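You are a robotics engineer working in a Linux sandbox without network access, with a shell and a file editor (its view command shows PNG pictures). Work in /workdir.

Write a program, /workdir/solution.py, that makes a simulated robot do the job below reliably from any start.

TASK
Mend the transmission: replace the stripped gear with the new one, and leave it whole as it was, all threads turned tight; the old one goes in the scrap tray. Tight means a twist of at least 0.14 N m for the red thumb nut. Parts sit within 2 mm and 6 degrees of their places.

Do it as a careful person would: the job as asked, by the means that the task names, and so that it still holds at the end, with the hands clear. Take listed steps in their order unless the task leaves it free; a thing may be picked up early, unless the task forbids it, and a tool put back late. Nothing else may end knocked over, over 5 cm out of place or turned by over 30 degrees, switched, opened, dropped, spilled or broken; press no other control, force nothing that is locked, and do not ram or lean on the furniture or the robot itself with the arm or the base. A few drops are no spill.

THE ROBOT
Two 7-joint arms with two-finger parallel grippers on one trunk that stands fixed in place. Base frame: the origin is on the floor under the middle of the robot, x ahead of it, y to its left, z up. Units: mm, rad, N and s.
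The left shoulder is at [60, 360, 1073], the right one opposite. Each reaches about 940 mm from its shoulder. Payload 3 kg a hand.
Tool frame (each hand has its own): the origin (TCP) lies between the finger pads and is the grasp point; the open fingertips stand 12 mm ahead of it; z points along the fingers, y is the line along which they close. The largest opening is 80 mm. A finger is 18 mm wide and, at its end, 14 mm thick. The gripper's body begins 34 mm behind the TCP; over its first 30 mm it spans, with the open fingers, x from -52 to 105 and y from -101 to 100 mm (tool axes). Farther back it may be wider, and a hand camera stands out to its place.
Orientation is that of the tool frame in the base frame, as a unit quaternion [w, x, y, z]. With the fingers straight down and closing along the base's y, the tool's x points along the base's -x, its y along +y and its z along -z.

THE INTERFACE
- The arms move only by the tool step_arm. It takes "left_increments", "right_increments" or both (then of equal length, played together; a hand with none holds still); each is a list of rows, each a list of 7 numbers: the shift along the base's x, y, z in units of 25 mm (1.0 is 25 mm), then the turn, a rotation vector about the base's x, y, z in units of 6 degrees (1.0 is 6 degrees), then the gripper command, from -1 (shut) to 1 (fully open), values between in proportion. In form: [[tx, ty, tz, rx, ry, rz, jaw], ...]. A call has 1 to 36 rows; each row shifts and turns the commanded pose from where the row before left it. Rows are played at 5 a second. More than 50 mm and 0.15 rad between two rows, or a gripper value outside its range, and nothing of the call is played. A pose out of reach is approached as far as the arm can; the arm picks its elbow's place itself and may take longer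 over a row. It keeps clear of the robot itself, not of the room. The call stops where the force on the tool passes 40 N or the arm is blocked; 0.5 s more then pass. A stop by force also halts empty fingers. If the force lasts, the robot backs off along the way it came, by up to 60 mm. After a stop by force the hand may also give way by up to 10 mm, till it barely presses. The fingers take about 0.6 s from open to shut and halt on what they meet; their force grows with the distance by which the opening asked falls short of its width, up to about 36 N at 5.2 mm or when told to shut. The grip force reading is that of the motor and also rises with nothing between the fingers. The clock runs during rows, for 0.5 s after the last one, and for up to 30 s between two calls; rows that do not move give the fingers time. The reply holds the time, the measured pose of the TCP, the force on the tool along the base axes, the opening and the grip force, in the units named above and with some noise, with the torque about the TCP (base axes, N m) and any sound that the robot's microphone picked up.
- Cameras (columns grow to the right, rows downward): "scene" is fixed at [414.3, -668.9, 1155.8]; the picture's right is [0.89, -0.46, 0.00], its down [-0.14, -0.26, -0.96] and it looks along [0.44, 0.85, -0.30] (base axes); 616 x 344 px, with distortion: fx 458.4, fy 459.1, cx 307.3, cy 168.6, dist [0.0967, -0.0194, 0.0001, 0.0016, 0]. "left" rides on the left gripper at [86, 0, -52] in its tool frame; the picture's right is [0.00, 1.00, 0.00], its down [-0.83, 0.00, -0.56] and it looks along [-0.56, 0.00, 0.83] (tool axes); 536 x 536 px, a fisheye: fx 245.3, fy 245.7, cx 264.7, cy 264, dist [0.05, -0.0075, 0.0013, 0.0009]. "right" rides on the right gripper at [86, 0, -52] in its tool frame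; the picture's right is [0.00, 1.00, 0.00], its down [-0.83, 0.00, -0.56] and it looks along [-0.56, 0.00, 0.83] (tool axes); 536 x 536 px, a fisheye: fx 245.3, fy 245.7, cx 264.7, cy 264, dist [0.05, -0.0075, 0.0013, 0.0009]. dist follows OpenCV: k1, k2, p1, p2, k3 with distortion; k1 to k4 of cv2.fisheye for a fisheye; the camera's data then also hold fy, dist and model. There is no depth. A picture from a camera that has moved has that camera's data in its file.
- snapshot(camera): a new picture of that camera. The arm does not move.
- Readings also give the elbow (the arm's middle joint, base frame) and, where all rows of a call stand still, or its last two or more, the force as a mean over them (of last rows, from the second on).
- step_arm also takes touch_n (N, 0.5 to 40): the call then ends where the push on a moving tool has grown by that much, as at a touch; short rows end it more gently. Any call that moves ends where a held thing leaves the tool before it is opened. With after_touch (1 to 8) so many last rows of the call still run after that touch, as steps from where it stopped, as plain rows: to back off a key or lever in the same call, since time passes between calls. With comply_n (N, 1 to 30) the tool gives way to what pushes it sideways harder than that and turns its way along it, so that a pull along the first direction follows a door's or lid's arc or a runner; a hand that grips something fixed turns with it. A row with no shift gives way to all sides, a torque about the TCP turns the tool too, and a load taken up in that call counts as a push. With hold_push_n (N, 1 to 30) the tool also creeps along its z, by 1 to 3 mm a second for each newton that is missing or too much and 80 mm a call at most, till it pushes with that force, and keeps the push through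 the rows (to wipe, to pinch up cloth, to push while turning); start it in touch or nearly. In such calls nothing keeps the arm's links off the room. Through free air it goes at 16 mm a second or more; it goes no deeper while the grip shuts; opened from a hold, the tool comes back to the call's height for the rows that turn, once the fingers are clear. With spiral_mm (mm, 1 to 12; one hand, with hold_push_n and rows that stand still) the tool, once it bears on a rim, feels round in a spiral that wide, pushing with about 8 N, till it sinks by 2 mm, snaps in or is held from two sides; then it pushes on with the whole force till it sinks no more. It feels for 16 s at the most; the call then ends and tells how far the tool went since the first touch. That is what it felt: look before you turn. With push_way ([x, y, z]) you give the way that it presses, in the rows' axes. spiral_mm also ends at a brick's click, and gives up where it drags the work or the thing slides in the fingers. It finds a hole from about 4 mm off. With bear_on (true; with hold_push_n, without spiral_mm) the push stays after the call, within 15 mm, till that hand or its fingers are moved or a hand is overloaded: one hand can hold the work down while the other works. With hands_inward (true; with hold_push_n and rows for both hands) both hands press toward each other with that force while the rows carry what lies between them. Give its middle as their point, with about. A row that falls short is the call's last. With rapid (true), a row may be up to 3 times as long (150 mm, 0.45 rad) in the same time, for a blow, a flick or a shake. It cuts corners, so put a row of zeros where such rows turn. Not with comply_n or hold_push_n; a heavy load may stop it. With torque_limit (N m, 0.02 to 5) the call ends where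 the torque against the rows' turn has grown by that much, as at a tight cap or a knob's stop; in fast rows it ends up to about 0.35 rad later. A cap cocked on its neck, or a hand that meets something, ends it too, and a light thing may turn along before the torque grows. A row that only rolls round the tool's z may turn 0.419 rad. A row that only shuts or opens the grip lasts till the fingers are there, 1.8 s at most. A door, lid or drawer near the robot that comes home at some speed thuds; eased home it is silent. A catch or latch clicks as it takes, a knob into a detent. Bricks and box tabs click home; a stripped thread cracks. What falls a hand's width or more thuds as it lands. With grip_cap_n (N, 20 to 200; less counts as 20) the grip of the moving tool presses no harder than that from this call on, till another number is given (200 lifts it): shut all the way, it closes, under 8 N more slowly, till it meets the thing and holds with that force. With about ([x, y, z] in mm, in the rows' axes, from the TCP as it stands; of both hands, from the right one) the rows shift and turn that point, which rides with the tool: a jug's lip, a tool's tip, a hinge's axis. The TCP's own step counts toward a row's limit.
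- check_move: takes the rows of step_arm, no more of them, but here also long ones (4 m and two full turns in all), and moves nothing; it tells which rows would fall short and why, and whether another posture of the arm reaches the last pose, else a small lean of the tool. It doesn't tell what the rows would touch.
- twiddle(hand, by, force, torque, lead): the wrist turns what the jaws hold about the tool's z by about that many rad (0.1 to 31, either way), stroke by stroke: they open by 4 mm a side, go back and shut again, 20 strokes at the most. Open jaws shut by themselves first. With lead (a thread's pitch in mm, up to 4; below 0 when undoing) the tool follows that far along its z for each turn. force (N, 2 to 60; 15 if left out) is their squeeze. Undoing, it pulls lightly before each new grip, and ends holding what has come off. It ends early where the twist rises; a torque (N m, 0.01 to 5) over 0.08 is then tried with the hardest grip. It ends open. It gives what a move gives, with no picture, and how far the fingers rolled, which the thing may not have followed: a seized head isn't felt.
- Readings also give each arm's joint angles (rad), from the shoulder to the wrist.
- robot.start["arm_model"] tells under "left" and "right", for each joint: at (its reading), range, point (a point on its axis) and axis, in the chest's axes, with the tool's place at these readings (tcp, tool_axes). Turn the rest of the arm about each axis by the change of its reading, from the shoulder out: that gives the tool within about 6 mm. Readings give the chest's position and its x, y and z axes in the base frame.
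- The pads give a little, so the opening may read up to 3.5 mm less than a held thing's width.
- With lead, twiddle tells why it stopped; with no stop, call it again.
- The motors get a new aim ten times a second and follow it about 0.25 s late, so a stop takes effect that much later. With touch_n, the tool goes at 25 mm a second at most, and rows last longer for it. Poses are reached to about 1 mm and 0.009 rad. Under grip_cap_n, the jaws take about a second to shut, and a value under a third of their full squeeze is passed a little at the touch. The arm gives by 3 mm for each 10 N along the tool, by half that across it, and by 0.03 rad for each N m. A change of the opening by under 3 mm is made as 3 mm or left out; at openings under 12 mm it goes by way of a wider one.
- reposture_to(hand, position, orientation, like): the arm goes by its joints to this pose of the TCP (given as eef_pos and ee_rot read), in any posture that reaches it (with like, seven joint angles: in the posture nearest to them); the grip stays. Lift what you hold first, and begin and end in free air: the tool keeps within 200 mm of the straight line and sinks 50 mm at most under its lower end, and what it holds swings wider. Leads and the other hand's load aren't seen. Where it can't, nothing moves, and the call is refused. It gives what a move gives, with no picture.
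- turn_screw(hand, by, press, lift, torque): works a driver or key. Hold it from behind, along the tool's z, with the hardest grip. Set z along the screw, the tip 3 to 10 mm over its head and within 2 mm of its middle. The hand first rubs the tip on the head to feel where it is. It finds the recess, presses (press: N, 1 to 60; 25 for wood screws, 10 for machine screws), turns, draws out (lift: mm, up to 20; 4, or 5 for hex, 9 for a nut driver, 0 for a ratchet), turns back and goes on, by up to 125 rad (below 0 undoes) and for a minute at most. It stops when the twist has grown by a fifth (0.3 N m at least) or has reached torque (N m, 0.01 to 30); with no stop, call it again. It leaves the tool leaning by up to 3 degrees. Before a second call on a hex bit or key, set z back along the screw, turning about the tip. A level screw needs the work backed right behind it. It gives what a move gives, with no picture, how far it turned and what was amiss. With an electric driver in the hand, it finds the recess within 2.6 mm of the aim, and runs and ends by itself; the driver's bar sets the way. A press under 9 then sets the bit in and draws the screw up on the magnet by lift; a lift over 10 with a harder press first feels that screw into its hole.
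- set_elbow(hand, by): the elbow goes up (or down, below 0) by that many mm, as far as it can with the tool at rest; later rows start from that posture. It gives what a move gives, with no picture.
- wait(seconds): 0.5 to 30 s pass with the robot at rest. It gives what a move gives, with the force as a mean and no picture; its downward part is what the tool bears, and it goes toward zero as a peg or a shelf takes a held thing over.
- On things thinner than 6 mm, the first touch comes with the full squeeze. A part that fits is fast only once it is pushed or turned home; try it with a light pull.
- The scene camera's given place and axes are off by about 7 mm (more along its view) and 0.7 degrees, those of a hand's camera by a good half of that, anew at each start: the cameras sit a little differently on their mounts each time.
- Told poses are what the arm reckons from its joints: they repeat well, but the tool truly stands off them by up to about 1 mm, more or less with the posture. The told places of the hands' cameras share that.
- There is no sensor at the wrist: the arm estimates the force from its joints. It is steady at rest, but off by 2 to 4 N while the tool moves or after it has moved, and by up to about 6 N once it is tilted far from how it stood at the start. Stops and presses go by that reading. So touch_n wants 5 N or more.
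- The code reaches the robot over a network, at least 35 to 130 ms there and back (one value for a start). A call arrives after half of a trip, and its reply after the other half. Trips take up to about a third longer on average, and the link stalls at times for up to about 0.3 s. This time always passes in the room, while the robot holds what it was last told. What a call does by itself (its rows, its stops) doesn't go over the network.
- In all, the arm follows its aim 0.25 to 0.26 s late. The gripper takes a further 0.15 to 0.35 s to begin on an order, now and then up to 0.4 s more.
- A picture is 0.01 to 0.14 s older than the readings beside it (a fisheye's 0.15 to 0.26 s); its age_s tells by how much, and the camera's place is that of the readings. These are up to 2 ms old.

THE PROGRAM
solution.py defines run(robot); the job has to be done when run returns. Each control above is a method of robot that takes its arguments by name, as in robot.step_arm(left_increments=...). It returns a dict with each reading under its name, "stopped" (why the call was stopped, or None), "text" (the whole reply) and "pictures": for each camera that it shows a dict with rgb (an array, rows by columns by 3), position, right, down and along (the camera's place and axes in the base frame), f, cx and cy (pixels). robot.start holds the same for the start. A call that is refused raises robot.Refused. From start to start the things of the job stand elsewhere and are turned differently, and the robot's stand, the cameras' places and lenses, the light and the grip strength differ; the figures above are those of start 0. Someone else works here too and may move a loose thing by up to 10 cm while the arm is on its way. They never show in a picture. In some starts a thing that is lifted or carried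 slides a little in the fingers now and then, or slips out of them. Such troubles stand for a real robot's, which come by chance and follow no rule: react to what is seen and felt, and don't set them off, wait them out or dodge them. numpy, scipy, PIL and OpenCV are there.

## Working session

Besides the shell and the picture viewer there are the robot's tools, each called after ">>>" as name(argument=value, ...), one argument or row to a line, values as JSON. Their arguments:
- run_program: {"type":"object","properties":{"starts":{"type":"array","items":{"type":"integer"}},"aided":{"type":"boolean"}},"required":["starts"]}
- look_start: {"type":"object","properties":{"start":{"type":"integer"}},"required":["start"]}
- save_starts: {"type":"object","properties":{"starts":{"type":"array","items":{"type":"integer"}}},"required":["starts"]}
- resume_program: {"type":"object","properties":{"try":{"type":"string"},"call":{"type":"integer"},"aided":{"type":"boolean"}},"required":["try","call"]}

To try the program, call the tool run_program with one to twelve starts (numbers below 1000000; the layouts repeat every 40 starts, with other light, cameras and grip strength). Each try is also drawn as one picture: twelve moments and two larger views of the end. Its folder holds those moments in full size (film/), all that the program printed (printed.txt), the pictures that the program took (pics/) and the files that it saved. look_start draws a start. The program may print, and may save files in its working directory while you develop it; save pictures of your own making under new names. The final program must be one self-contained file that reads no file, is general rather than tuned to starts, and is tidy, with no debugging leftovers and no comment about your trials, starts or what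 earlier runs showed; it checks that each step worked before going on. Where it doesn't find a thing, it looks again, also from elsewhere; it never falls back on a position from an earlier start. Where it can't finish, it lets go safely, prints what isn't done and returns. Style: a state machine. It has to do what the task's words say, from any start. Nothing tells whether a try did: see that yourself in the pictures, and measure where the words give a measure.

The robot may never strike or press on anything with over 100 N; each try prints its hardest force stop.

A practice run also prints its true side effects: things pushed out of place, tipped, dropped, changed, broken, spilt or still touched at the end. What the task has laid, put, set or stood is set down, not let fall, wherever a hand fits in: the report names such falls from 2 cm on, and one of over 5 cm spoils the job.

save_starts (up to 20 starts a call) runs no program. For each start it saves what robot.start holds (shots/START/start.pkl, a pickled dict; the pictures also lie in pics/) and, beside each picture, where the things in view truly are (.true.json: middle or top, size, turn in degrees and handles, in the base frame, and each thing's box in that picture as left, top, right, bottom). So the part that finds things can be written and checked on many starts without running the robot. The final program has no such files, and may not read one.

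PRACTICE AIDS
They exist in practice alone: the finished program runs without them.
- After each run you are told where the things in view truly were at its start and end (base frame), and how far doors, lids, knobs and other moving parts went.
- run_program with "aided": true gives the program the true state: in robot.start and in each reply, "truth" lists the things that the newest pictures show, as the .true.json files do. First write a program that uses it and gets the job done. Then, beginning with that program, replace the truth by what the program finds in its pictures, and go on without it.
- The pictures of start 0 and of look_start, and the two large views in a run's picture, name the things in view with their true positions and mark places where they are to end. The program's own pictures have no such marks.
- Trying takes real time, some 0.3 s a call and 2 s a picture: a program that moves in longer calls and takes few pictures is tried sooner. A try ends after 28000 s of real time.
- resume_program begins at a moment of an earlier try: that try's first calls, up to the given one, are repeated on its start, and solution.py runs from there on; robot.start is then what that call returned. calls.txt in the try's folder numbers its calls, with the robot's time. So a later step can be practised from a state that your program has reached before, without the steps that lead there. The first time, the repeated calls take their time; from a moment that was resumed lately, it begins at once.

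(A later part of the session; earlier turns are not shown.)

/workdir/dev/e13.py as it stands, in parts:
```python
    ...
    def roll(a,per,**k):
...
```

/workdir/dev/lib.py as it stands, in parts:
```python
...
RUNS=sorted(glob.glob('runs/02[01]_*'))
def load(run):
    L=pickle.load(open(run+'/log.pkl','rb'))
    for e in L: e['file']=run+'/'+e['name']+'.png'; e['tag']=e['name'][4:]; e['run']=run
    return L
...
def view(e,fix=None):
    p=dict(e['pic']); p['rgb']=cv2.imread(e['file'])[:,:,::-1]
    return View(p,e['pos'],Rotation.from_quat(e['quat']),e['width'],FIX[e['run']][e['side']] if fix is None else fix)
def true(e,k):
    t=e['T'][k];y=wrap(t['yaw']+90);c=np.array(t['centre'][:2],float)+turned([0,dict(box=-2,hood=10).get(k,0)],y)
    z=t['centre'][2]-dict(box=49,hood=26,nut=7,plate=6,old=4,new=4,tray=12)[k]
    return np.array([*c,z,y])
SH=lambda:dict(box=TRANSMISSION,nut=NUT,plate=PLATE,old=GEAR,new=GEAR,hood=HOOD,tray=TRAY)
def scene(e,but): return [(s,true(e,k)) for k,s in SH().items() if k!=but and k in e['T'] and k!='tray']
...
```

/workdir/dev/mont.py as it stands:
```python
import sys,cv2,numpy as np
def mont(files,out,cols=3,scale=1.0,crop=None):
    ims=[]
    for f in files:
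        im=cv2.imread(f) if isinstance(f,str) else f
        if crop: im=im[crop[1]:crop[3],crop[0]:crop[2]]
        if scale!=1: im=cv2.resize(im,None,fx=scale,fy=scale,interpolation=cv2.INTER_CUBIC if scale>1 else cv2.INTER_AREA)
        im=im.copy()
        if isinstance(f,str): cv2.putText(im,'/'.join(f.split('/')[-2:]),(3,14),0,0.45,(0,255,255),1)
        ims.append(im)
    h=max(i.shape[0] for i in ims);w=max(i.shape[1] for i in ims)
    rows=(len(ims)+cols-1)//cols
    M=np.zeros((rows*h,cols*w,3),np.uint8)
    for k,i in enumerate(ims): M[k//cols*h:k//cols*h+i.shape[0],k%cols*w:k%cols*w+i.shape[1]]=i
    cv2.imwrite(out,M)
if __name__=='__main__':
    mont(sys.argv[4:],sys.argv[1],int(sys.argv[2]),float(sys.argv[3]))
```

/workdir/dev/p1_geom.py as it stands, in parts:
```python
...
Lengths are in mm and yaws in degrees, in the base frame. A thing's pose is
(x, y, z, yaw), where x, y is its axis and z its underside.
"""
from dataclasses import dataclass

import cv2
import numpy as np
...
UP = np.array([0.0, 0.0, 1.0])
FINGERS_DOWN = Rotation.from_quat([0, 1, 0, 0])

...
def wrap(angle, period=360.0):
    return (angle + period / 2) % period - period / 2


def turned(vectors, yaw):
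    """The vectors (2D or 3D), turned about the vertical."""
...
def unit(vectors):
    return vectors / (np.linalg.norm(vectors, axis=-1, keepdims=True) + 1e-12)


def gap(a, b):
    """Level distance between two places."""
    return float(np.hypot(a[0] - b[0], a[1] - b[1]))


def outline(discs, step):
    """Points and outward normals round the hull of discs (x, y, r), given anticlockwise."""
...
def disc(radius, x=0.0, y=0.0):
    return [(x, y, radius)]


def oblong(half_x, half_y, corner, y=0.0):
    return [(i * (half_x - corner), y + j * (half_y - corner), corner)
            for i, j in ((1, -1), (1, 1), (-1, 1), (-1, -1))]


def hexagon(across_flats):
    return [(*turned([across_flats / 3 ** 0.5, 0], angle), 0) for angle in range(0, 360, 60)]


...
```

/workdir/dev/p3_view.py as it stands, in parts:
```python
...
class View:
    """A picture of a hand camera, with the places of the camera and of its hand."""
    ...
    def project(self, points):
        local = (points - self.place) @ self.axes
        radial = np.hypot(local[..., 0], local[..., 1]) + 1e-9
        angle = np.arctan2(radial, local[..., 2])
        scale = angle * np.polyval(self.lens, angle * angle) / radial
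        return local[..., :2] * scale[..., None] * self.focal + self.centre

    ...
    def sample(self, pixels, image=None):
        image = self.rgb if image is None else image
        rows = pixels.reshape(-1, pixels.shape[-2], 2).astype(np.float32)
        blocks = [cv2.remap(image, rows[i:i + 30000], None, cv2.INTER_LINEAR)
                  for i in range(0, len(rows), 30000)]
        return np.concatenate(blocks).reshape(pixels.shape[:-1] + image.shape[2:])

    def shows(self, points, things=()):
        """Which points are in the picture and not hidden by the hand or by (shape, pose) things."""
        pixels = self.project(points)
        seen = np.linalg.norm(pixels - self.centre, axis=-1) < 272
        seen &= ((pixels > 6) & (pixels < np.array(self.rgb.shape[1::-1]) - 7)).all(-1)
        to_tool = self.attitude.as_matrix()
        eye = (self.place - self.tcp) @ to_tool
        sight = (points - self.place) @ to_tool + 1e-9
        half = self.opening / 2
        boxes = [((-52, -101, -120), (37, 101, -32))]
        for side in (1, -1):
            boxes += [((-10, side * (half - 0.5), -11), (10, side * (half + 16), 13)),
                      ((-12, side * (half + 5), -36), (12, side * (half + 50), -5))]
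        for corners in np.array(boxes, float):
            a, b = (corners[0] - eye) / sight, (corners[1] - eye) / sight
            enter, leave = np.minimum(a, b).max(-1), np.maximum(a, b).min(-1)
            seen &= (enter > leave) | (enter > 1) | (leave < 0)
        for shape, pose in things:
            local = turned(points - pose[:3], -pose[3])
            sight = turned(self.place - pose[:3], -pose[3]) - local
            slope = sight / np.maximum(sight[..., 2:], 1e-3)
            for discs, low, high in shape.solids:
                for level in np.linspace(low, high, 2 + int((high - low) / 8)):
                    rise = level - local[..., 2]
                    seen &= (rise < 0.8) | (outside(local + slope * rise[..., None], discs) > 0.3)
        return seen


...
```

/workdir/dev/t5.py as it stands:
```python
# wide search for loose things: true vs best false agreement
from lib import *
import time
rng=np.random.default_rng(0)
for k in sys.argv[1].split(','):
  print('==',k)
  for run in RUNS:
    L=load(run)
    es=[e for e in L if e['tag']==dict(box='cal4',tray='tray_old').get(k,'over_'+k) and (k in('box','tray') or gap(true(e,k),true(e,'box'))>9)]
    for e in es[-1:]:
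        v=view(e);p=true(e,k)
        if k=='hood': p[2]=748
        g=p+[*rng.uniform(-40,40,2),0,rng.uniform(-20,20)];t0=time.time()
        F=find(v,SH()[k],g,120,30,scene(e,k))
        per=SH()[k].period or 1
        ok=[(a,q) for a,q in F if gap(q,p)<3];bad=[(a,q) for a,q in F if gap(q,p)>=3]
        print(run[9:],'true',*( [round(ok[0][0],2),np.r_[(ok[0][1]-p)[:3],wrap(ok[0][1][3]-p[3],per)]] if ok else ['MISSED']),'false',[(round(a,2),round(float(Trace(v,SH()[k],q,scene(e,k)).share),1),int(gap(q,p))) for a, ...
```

View /workdir/m.png

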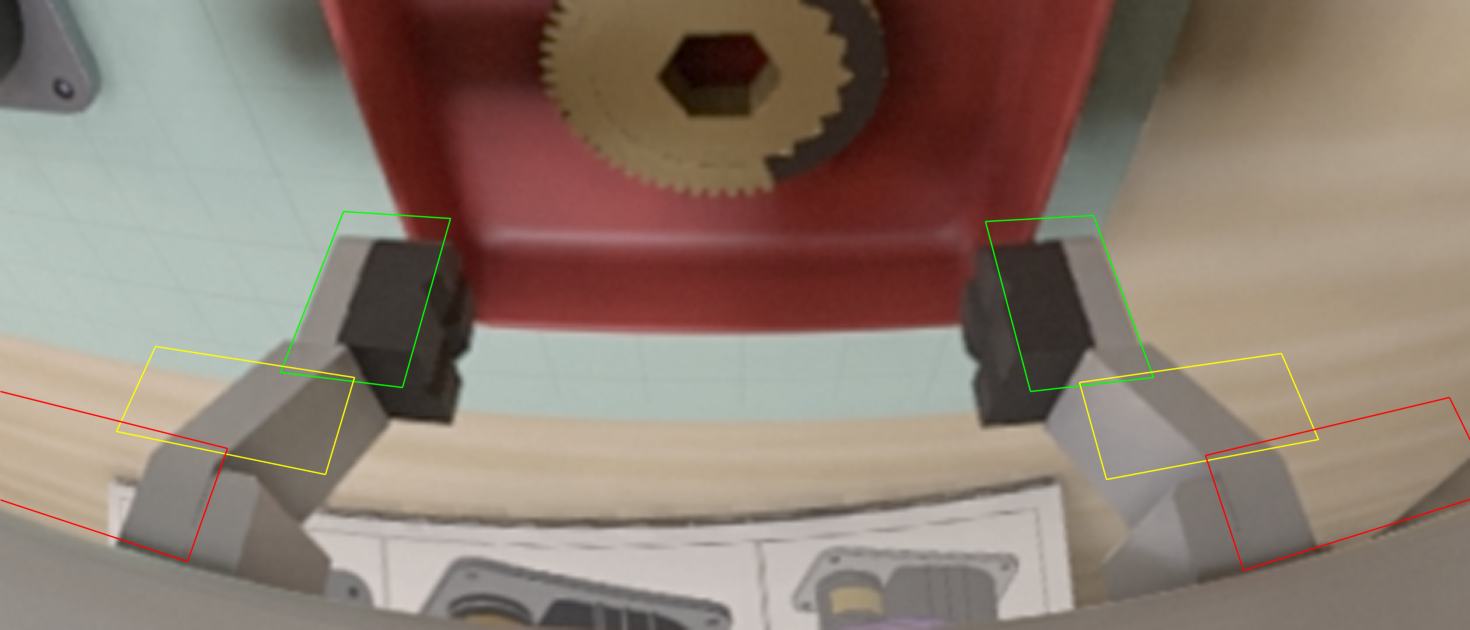

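```bash
cd /workdir && cat > dev/p2_shapes.py <<'E'
# -------------------------------------------------------------------- things

ANY, PURPLE, RED, GREEN, DARK = (0, 0, 0), (0.6, -1.2, 0.6), (1, -1, 0), (-1, 1, 0), (-0.4, -0.4, -0.2)
FAR, ALL, NEAR = -1, 0, 1


@dataclass
class Edge:
    """A level outline of a thing."""
    discs: list
    z: float
    side: int = ALL      # the side, seen from the camera, on which it shows
    tint: tuple = ANY    # how the colour inside differs from that outside
    step: float = 2.0    # mm between its points
    blur: float = 1.0    # how soft it is, in pixels
    run: float = 1.6     # pixels along it that are averaged to either side


class Shape:
    """A thing's edges, and its body as upright solids (discs, low, high)."""

    def __init__(self, edges, solids, period=360, grain=3.0, clear=False):
        self.solids = solids
        self.opaque = [] if clear else solids
        self.period = period                   # it looks the same when turned by this; 0 if round
        self.grain = grain                     # mm between the places that a search tries
        self.faint = 0.05 if clear else 0.15   # the contrast to be expected of its edges
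        outlines = [outline(edge.discs, edge.step) for edge in edges]
        owner = np.repeat(np.arange(len(edges)), [len(points) for points, _ in outlines])
        z, self.side, self.tints, self.blur, self.run = (
            np.array([getattr(edge, field) for edge in edges], float)[owner]
            for field in ('z', 'side', 'tint', 'blur', 'run'))
        self.points = np.c_[np.concatenate([points for points, _ in outlines]), z]
        self.normals = np.c_[np.concatenate([normals for _, normals in outlines]), 0 * z]
        self.skin = np.array([(*point, level) for discs, low, high in solids
                              for point in outline(discs, 7)[0]
                              for level in np.linspace(low, high, 2 + int((high - low) / 12))])
        self.height = max(high for _, _, high in solids)


BOARD_HALF = (150, 280)
MAT = oblong(*BOARD_HALF, 0)
BOARD = Shape([Edge(MAT, -1, FAR, GREEN, step=10)], [(MAT, -4, 0)])

DECK = [(0, 0, 37.8), (0, -34.3, 23.1)]
DECK_FOOT = [(0, 0, 37.4), (0, -34.3, 22.7)]
BASE = oblong(37.35, 63.45, 11.4, y=1.7)
HOUSING = disc(30.1, y=27.5)
SHAFT_TOP = 98
GEARBOX_SHAPE = Shape(
    [Edge(DECK_FOOT, 50.3, NEAR, PURPLE), Edge(DECK, 53.7, FAR, PURPLE), Edge(BASE, 4, step=3),
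     Edge(HOUSING, 49, FAR, DARK, step=3), Edge(HOUSING, 4, NEAR, DARK, step=3),
     *[Edge(disc(2.5, x, y), 4.7, ALL, DARK) for x in (-30, 30) for y in (-53.3, 57.3)]],
    [(BASE, 0, 4), (HOUSING, 4, 49), (disc(30), 4, 49), (disc(20, y=-33), 4, 49), (DECK, 49, 54),
     (disc(10, y=-33), 54, 74), (disc(19), 62, 66), (disc(3), 66, SHAFT_TOP)])

NUT_SHAPE = Shape(
    [Edge(disc(10.7), 13.6, FAR, RED, step=1.2), Edge(disc(10.55), 4.7, NEAR, RED, step=1.2),
     Edge(disc(3.2), 14, ALL, DARK, step=1.2)],
    [(disc(10.4), 4, 14)], period=0, grain=2)

PLATE_SHAPE = Shape(
    [Edge(disc(18.85), 3, FAR), Edge(disc(18.85), 0, NEAR),
     Edge(disc(9), 12, step=1.5), Edge(disc(3.2), 12, ALL, DARK, step=1.2)],
    [(disc(18.5), 0, 3), (disc(8.6), 3, 12)], period=0, grain=2)

BORE, WEB = hexagon(17.4), hexagon(46)
GEAR_SHAPE = Shape(
    [Edge(disc(27), 8, FAR, blur=2.2, run=3.5), Edge(disc(27.3), 0, NEAR, blur=2.2, run=3.5),
     Edge(BORE, 8, step=1), Edge(BORE, 0, FAR, step=1)],
    [([BORE[i - 1], WEB[i - 1], WEB[i], BORE[i]], 0, 8) for i in range(6)], period=60)

SKIRT = [(0, 0, 33.9), (0, -34.55, 18.25)]
CEILING = [(0, 0, 31.3), (0, -34.55, 15.65)]
HOOD_SHAPE = Shape(
    [Edge(SKIRT, 0, NEAR, run=5), Edge(SKIRT, 28.1, FAR, run=5), Edge(CEILING, 26, NEAR, run=5),
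     Edge(disc(14.35), 26, NEAR, run=4), Edge(disc(16.8), 52.3, FAR, run=4)],
    [(SKIRT, 0, 28), (disc(17), 28, 52.5)], clear=True)

TRAY_SHAPE = Shape(
    [Edge(oblong(55, 55, 8), 23.5, FAR, RED, step=4), Edge(oblong(53, 53, 8), 0.5, NEAR, RED, step=4)],
    [([(*turned((53.5, y), yaw), 1.5) for y in (-51, 51)], 0, 24) for yaw in range(0, 360, 90)],
    period=90, grain=6)
TRAY_FLOOR = 4

PEG_SHAPE = Shape([Edge(disc(5), 20)], [(disc(16), 0, 7), (disc(5), 7, 20)], period=0)
PEG_LEDGE = 7


@dataclass(frozen=True, eq=False)
class Thing:
    name: str
    shape: Shape


@dataclass(frozen=True, eq=False)
class Part(Thing):
    width: float          # across the place where it is gripped
    rise: float           # of that place over its underside
    seat: float           # of its underside over the board, when it is mounted
    entry: float          # likewise, where it meets what guides it there
    lane: tuple           # where it is laid aside: from the shaft, with y toward the other arm
    squeeze: float = 200  # the grip's cap in N


GEARBOX = Thing('transmission', GEARBOX_SHAPE)
TRAY = Thing('scrap tray', TRAY_SHAPE)
PEG = Thing('peg', PEG_SHAPE)
HOOD = Part('hood', HOOD_SHAPE, width=34, rise=45, seat=54, entry=58, lane=(-98, -115), squeeze=25)
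NUT = Part('thumb nut', NUT_SHAPE, width=21, rise=13, seat=86, entry=SHAFT_TOP, lane=(-110, 20))
PLATE = Part('pressure plate', PLATE_SHAPE, width=17, rise=16.5, seat=74, entry=SHAFT_TOP, lane=(-110, 85))
OLD_GEAR = Part('stripped gear', GEAR_SHAPE, width=53.4, rise=13, seat=66, entry=74, lane=(-110, 165))
NEW_GEAR = Part('new gear', GEAR_SHAPE, width=53.4, rise=13, seat=66, entry=74, lane=(-110, 165))


E
cat > dev/p5_hand.py <<'E'
# ---------------------------------------------------------------------- hands

class Setback(Exception):
    """A step has not worked. It may be tried again."""


class Dropped(Setback):
    """The held part has left the fingers."""


def stance_at(point, yaw=0.0, tilt=0.0):
    return np.array([*point[:3], yaw, tilt], float)


def raised(stance, by):
    return stance + (0, 0, by, 0, 0)


def at_level(stance, z):
    return raised(stance, z - stance[2])


def attitude_of(stances):
    return Rotation.from_euler('ZY', np.asarray(stances)[..., 3:], degrees=True) * FINGERS_DOWN


def clearance(stance, opening, points, floor):
    """How far the hand, with its fingers at this opening, keeps from the points and the floor."""
    attitude, half = attitude_of(stance).as_matrix(), opening / 2
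    boxes = np.array([((-9, -half - 15, -12), (9, half + 15, 12)),
                      ((-15, -half - 26, -34), (15, half + 26, -12)),
                      ((-52, -101, -64), (105, 101, -34)),
                      ((-60, -105, -200), (115, 105, -64))], float)
    local = (points - stance[:3]) @ attitude
    beyond = np.maximum(boxes[:, :1] - local, local - boxes[:, 1:])
    lowest = stance[2] + np.minimum(boxes[2:, 0] * attitude[2], boxes[2:, 1] * attitude[2]).sum(1).min()
    return min(np.linalg.norm(np.maximum(beyond, 0), axis=-1).min(initial=np.inf), 2 * (lowest - floor))


class Link:
    """The robot, with its newest readings and the sounds that it has heard."""

    def __init__(self, robot):
        self.robot, self.reply, self.sounds = robot, robot.start, ''

    def call(self, control, **arguments):
        try:
            reply = getattr(self.robot, control)(**arguments)
        except self.robot.Refused as refusal:
            raise Setback(f'{control} was refused: {refusal}') from None
        self.reply = {**self.reply, **reply}
        self.sounds += str(reply.get('heard') or '')
        return reply


class Hand:
    """One arm with its gripper and camera."""

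    def __init__(self, link, side):
        self.link, self.side = link, side
        self.inward = 1 if side == 'right' else -1
        model = link.robot.start['arm_model'][side]
        self.shoulder = np.array(link.robot.start['chest position']) + model['point'][0]
        self.roll_range = np.degrees(model['range'][6])
        self.rest = stance_at(self.shoulder + (370, 80 * self.inward, 0))
        self.jaw = 1.0
        self.correction, self.calibrated = np.zeros(6), False
        self.load, self.load_rise = None, 0.0

    def read(self, name):
        return np.array(self.link.reply[f'{self.side}_{name}'], float)

    @property
    def position(self):
        return self.read('eef_pos')

    @property
    def attitude(self):
        return Rotation.from_quat(np.roll(self.read('ee_rot'), -1))

    @property
    def opening(self):
        return float(self.read('gripper_width'))

    @property
    def stance(self):
        yaw, tilt, _ = (self.attitude * FINGERS_DOWN.inv()).as_euler('ZYX', degrees=True)
        about = self.bearing(self.position) - self.inward * np.degrees(self.read('joint angles')[6])
        return stance_at(self.position, about + wrap(yaw - about), tilt)

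    def bearing(self, point):
        return np.degrees(np.arctan2(point[1] - self.shoulder[1], point[0] - self.shoulder[0]))

    def yaw_range(self, point):
        low, high = sorted(self.bearing(point) - self.inward * self.roll_range)
        return low + 25, high - 25

    def reaches(self, stance):
        along = attitude_of(stance).apply(UP)
        wrist = stance[:3] - 207 * along - self.shoulder
        stretch = np.hypot(wrist @ along, np.linalg.norm(np.cross(wrist, along)) - 88)
        low, high = self.yaw_range(stance)
        return 300 < stretch < 715 and low <= stance[3] <= high

    def toward(self, point):
        """The upright stance nearest to a point that is well within reach."""
        way = np.asarray(point[:2]) - self.shoulder[:2]
        return stance_at([*(self.shoulder[:2] + unit(way) * np.clip(np.hypot(*way), 430, 770)), point[2]])

    def picture(self, reply):
        return View(reply['pictures'][self.side], self.position, self.attitude, self.opening, self.correction)

    def look(self):
        self.link.call('wait', seconds=0.5)
        self.check_load()
        return self.picture(self.link.call('snapshot', camera=self.side))

    def check_load(self, stopped=''):
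        if self.load and ('left the tool' in stopped or self.opening < self.load.width - 4):
            raise Dropped(f'the {self.load.name} has slipped out of the fingers')

    def play(self, steps, **options):
        """Plays steps of mm and degrees, and tells why they were stopped, if they were."""
        rows = [[*map(float, np.divide(step, (25, 25, 25, 6, 6, 6))), self.jaw] for step in steps]
        for first in range(0, len(rows), 36):
            reply = self.link.call('step_arm', **{f'{self.side}_increments': rows[first:first + 36]}, **options)
            self.check_load(reply['stopped'] or '')
            if reply['stopped']:
                return reply['stopped']
        return None

    def head_for(self, goal, pace, **options):
        here = self.stance
        count = int(max(np.linalg.norm((goal - here)[:3]) / pace, abs(goal - here)[3:].sum() / 7)) + 1
        path = np.linspace(here, goal, count + 1)
        attitudes = Rotation.concatenate([self.attitude, attitude_of(path[1:])])
        turns = (attitudes[1:] * attitudes[:-1].inv()).as_rotvec(degrees=True)
        return self.play(np.c_[np.diff(path[:, :3], axis=0), turns], **options)

    def move(self, goal, pace=25, **options):
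        """Goes through free air to a stance."""
        for _ in range(3):
            stopped = self.head_for(goal, pace, **options)
            if stopped:
                raise Setback(f'the {self.side} hand has met something')
            if abs(self.stance - goal).max() < 3:
                return
        raise Setback(f'the {self.side} hand falls short of its aim')

    def settle(self, goal):
        for _ in range(3):
            if (abs(self.stance - goal) < (0.2, 0.2, 0.4, 0.5, 0.5)).all():
                return
            self.move(goal, 8)

    def rise(self, z):
        if self.position[2] < z - 2:
            self.move(at_level(self.stance, z), 15)

    def travel(self, goal, safe_z):
        """Goes to a stance at or above the safe height."""
        self.rise(safe_z)
        self.move(at_level(goal, max(goal[2], safe_z)), 20 if self.load else 35)

    def feel_down(self, goal, force, pace=2):
        """Sinks toward a stance till it touches, and tells whether it did."""
        return bool(self.head_for(goal, pace, touch_n=force))

    def press(self, force, steps, **options):
        """Plays steps while pushing along the fingers."""
        return self.play(steps, hold_push_n=force, **options)

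    def ease(self, force):
        """Takes back the depth that a push has left in the commanded pose."""
        self.play([(0, 0, 0.2 * force, 0, 0, 0)] * 3)

    def open(self, opening):
        self.load, self.jaw = None, min(opening, 80) / 40 - 1
        self.play([STILL])

    def shut(self, squeeze=200):
        self.jaw = -1.0
        self.play([STILL] * 2, grip_cap_n=squeeze)

    def twiddle(self, **arguments):
        self.load = None
        reply = self.link.call('twiddle', hand=self.side, **arguments)
        self.jaw = min(self.opening, 80) / 40 - 1
        return reply['stopped']


E
python3 - <<'E'
s=open('/workdir/dev/p1_geom.py').read()
s=s.replace('''(x, y, z, yaw), where x, y is its axis and z its underside.
''','''(x, y, z, yaw), where x, y is its axis and z its underside. A hand's stance is
(x, y, z, yaw, tilt) of its TCP, where the tilt is about the closing line.
''').replace("from dataclasses import dataclass\n","from dataclasses import dataclass\nfrom enum import Enum\n").replace("FINGERS_DOWN =","STILL = (0, 0, 0, 0, 0, 0)\nFINGERS_DOWN =")
open('/workdir/dev/p1_geom.py','w').write(s)
s=open('/workdir/dev/p3_view.py').read()
s=s.replace('in shape.solids:','in shape.opaque:')
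open('/workdir/dev/p3_view.py','w').write(s)
s=open('/workdir/dev/lib.py').read()
s=s.replace("SH=lambda:dict(box=TRANSMISSION,nut=NUT,plate=PLATE,old=GEAR,new=GEAR,hood=HOOD,tray=TRAY)","TH=lambda:dict(box=GEARBOX,nut=NUT,plate=PLATE,old=OLD_GEAR,new=NEW_GEAR,hood=HOOD,tray=TRAY)\nSH=lambda:{k:t.shape for k,t in TH().items()}")
open('/workdir/dev/lib.py','w').write(s)
E
cat > dev/t16.py <<'E'
# gear colours; on-shaft heights; far finds
from lib import *
for k in('old','new'):
    c=[]
    for run in RUNS:
        for e in load(run):
            if e['tag'] in('over_'+k,'left_'+k,'cal4') and not(e['tag']=='cal4' and gap(true(e,k),true(e,'box'))<9):
                v=view(e);P=true(e,k)[:3]+np.c_[outline(disc(16),4)[0],np.full(25,8)];r,g,b=np.median(v.sample(v.project(P)),0);c.append((r-b)/(r+b))
    print(k,np.percentile(c,[0,5,50,95,100]))
E
python3 dev/t16.py; python3 dev/t5.py box,tray
```

```text
old [0.03 0.28 0.39 0.45 0.47]
new [-0.06 -0.04  0.06  0.15  0.16]
== box
start0 true 0.86 [ 0.75 -0.19 -0.46 -0.83] false [(0.2, 0.6, 22), (0.19, 0.7, 17), (0.15, 0.7, 15)] 1.2s
start1 true 0.79 [ 0.63  0.91 -0.42  0.17] false [(0.26, 0.7, 4), (0.24, 0.7, 16), (0.18, 0.7, 11)] 1.4s
start10 true 0.86 [-1.14 -0.07 -0.45 -0.63] false [(0.24, 0.6, 18), (0.17, 0.7, 12)] 1.3s
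start11 true 0.87 [-1.01 -1.07 -0.33 -0.46] false [(0.24, 0.6, 17), (0.22, 0.6, 13), (0.17, 0.7, 9)] 1.3s
start12 true 0.78 [ 0.76 -0.54 -0.3  -0.22] false [(0.3, 0.7, 8), (0.26, 0.6, 15), (0.26, 0.7, 13)] 1.3s
start13 true 0.83 [ 0.23 -0.67 -0.5   0.05] false [(0.25, 0.7, 17), (0.2, 0.7, 19), (0.19, 0.7, 13)] 1.3s
start3 true 0.86 [ 0.43 -0.35 -0.5   0.61] false [(0.24, 0.7, 9), (0.18, 0.7, 17), (0.15, 0.7, 18)] 1.4s
start31 true 0.86 [ 0.23 -0.49 -0.01 -0.53] false [(0.21, 0.6, 17), (0.21, 0.6, 3), (0.17, 0.6, 21)] 1.3s
start4 true 0.8 [-1.31 -1.57 -0.27  0.02] false [(0.23, 0.7, 10), (0.23, 0.7, 10), (0.18, 0.7, 12)] 1.3s
start5 true 0.8 [ 0.63 -0.33 -0.29  0.5 ] false [(0.25, 0.7, 12), (0.22, 0.7, 15), (0.2, 0.7, 16)] 1.4s
start6 true 0.84 [ 0.58  0.23 -0.07  0.35] false [(0.31, 0.6, 9), (0.22, 0.7, 19), (0.17, 0.7, 18)] 1.4s
start7 true MISSED false [(0.24, 0.5, 53), (0.24, 0.6, 30), (0.23, 0.6, 47)] 1.3s
start8 true 0.81 [0.6  1.03 0.07 1.1 ] false [(0.25, 0.6, 5), (0.18, 0.6, 35), (0.15, 0.7, 17)] 1.5s
start9 true 0.82 [-1.15 -0.48 -0.41  0.77] false [(0.2, 0.6, 16), (0.18, 0.6, 18), (0.18, 0.7, 13)] 1.5s
== tray
start0 true 0.91 [-1.45  1.32 -0.4  -0.19] false [(0.71, 0.8, 16), (0.43, 0.8, 11), (0.33, 0.8, 14)] 0.6s
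start1 true 0.96 [ 0.35  0.58 -0.31 -0.1 ] false [(0.65, 0.8, 23), (0.35, 0.8, 18), (0.3, 0.7, 56)] 0.6s
start10 true 0.96 [-1.53 -0.65 -0.14 -0.4 ] false [(0.7, 0.8, 16), (0.37, 0.8, 17), (0.26, 0.8, 28)] 0.6s
start11 true 0.94 [-0.71 -0.44 -0.16 -0.15] false [(0.73, 0.8, 16), (0.53, 0.8, 16), (0.49, 0.8, 9)] 0.7s
start12 true 0.95 [ 0.05 -1.63 -0.55  0.  ] false [(0.7, 0.6, 12), (0.65, 1.0, 22), (0.61, 0.5, 30)] 0.6s
start13 true 0.97 [ 0.37  0.11  0.35 -0.33] false [(0.74, 0.8, 15), (0.56, 0.8, 11), (0.5, 0.7, 24)] 0.6s
start3 true 0.95 [-0.09 -0.85 -0.08  0.11] false [(0.66, 0.8, 15), (0.38, 0.7, 65), (0.37, 0.8, 15)] 0.6s
start31 true 0.96 [-0.67  1.64  0.    0.26] false [(0.68, 1.0, 24), (0.59, 0.8, 5), (0.36, 0.8, 14)] 0.6s
start4 true 0.95 [-0.56 -0.82 -0.24 -0.24] false [(0.56, 0.8, 10), (0.42, 0.8, 15), (0.25, 0.8, 22)] 0.7s
start5 true 0.94 [ 1.11 -0.66 -0.26  0.38] false [(0.66, 0.8, 14), (0.56, 0.8, 11), (0.33, 0.8, 15)] 0.6s
start6 true 0.96 [ 1.66 -0.45 -0.12 -0.01] false [(0.57, 0.8, 11), (0.56, 0.8, 14), (0.38, 0.8, 15)] 0.6s
start7 true 0.96 [ 0.93  0.62  0.45 -0.4 ] false [(0.59, 0.7, 9), (0.56, 1.0, 20), (0.4, 0.8, 18)] 0.7s
start8 true 0.99 [ 2.24 -0.37  0.45  0.49] false [(0.73, 0.8, 13), (0.53, 0.8, 9), (0.37, 0.8, 15)] 0.6s
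start9 true 0.93 [-0.93 -1.17 -0.38  0.04] false [(0.72, 0.8, 16), (0.43, 0.8, 16), (0.35, 0.8, 26)] 0.5s
```

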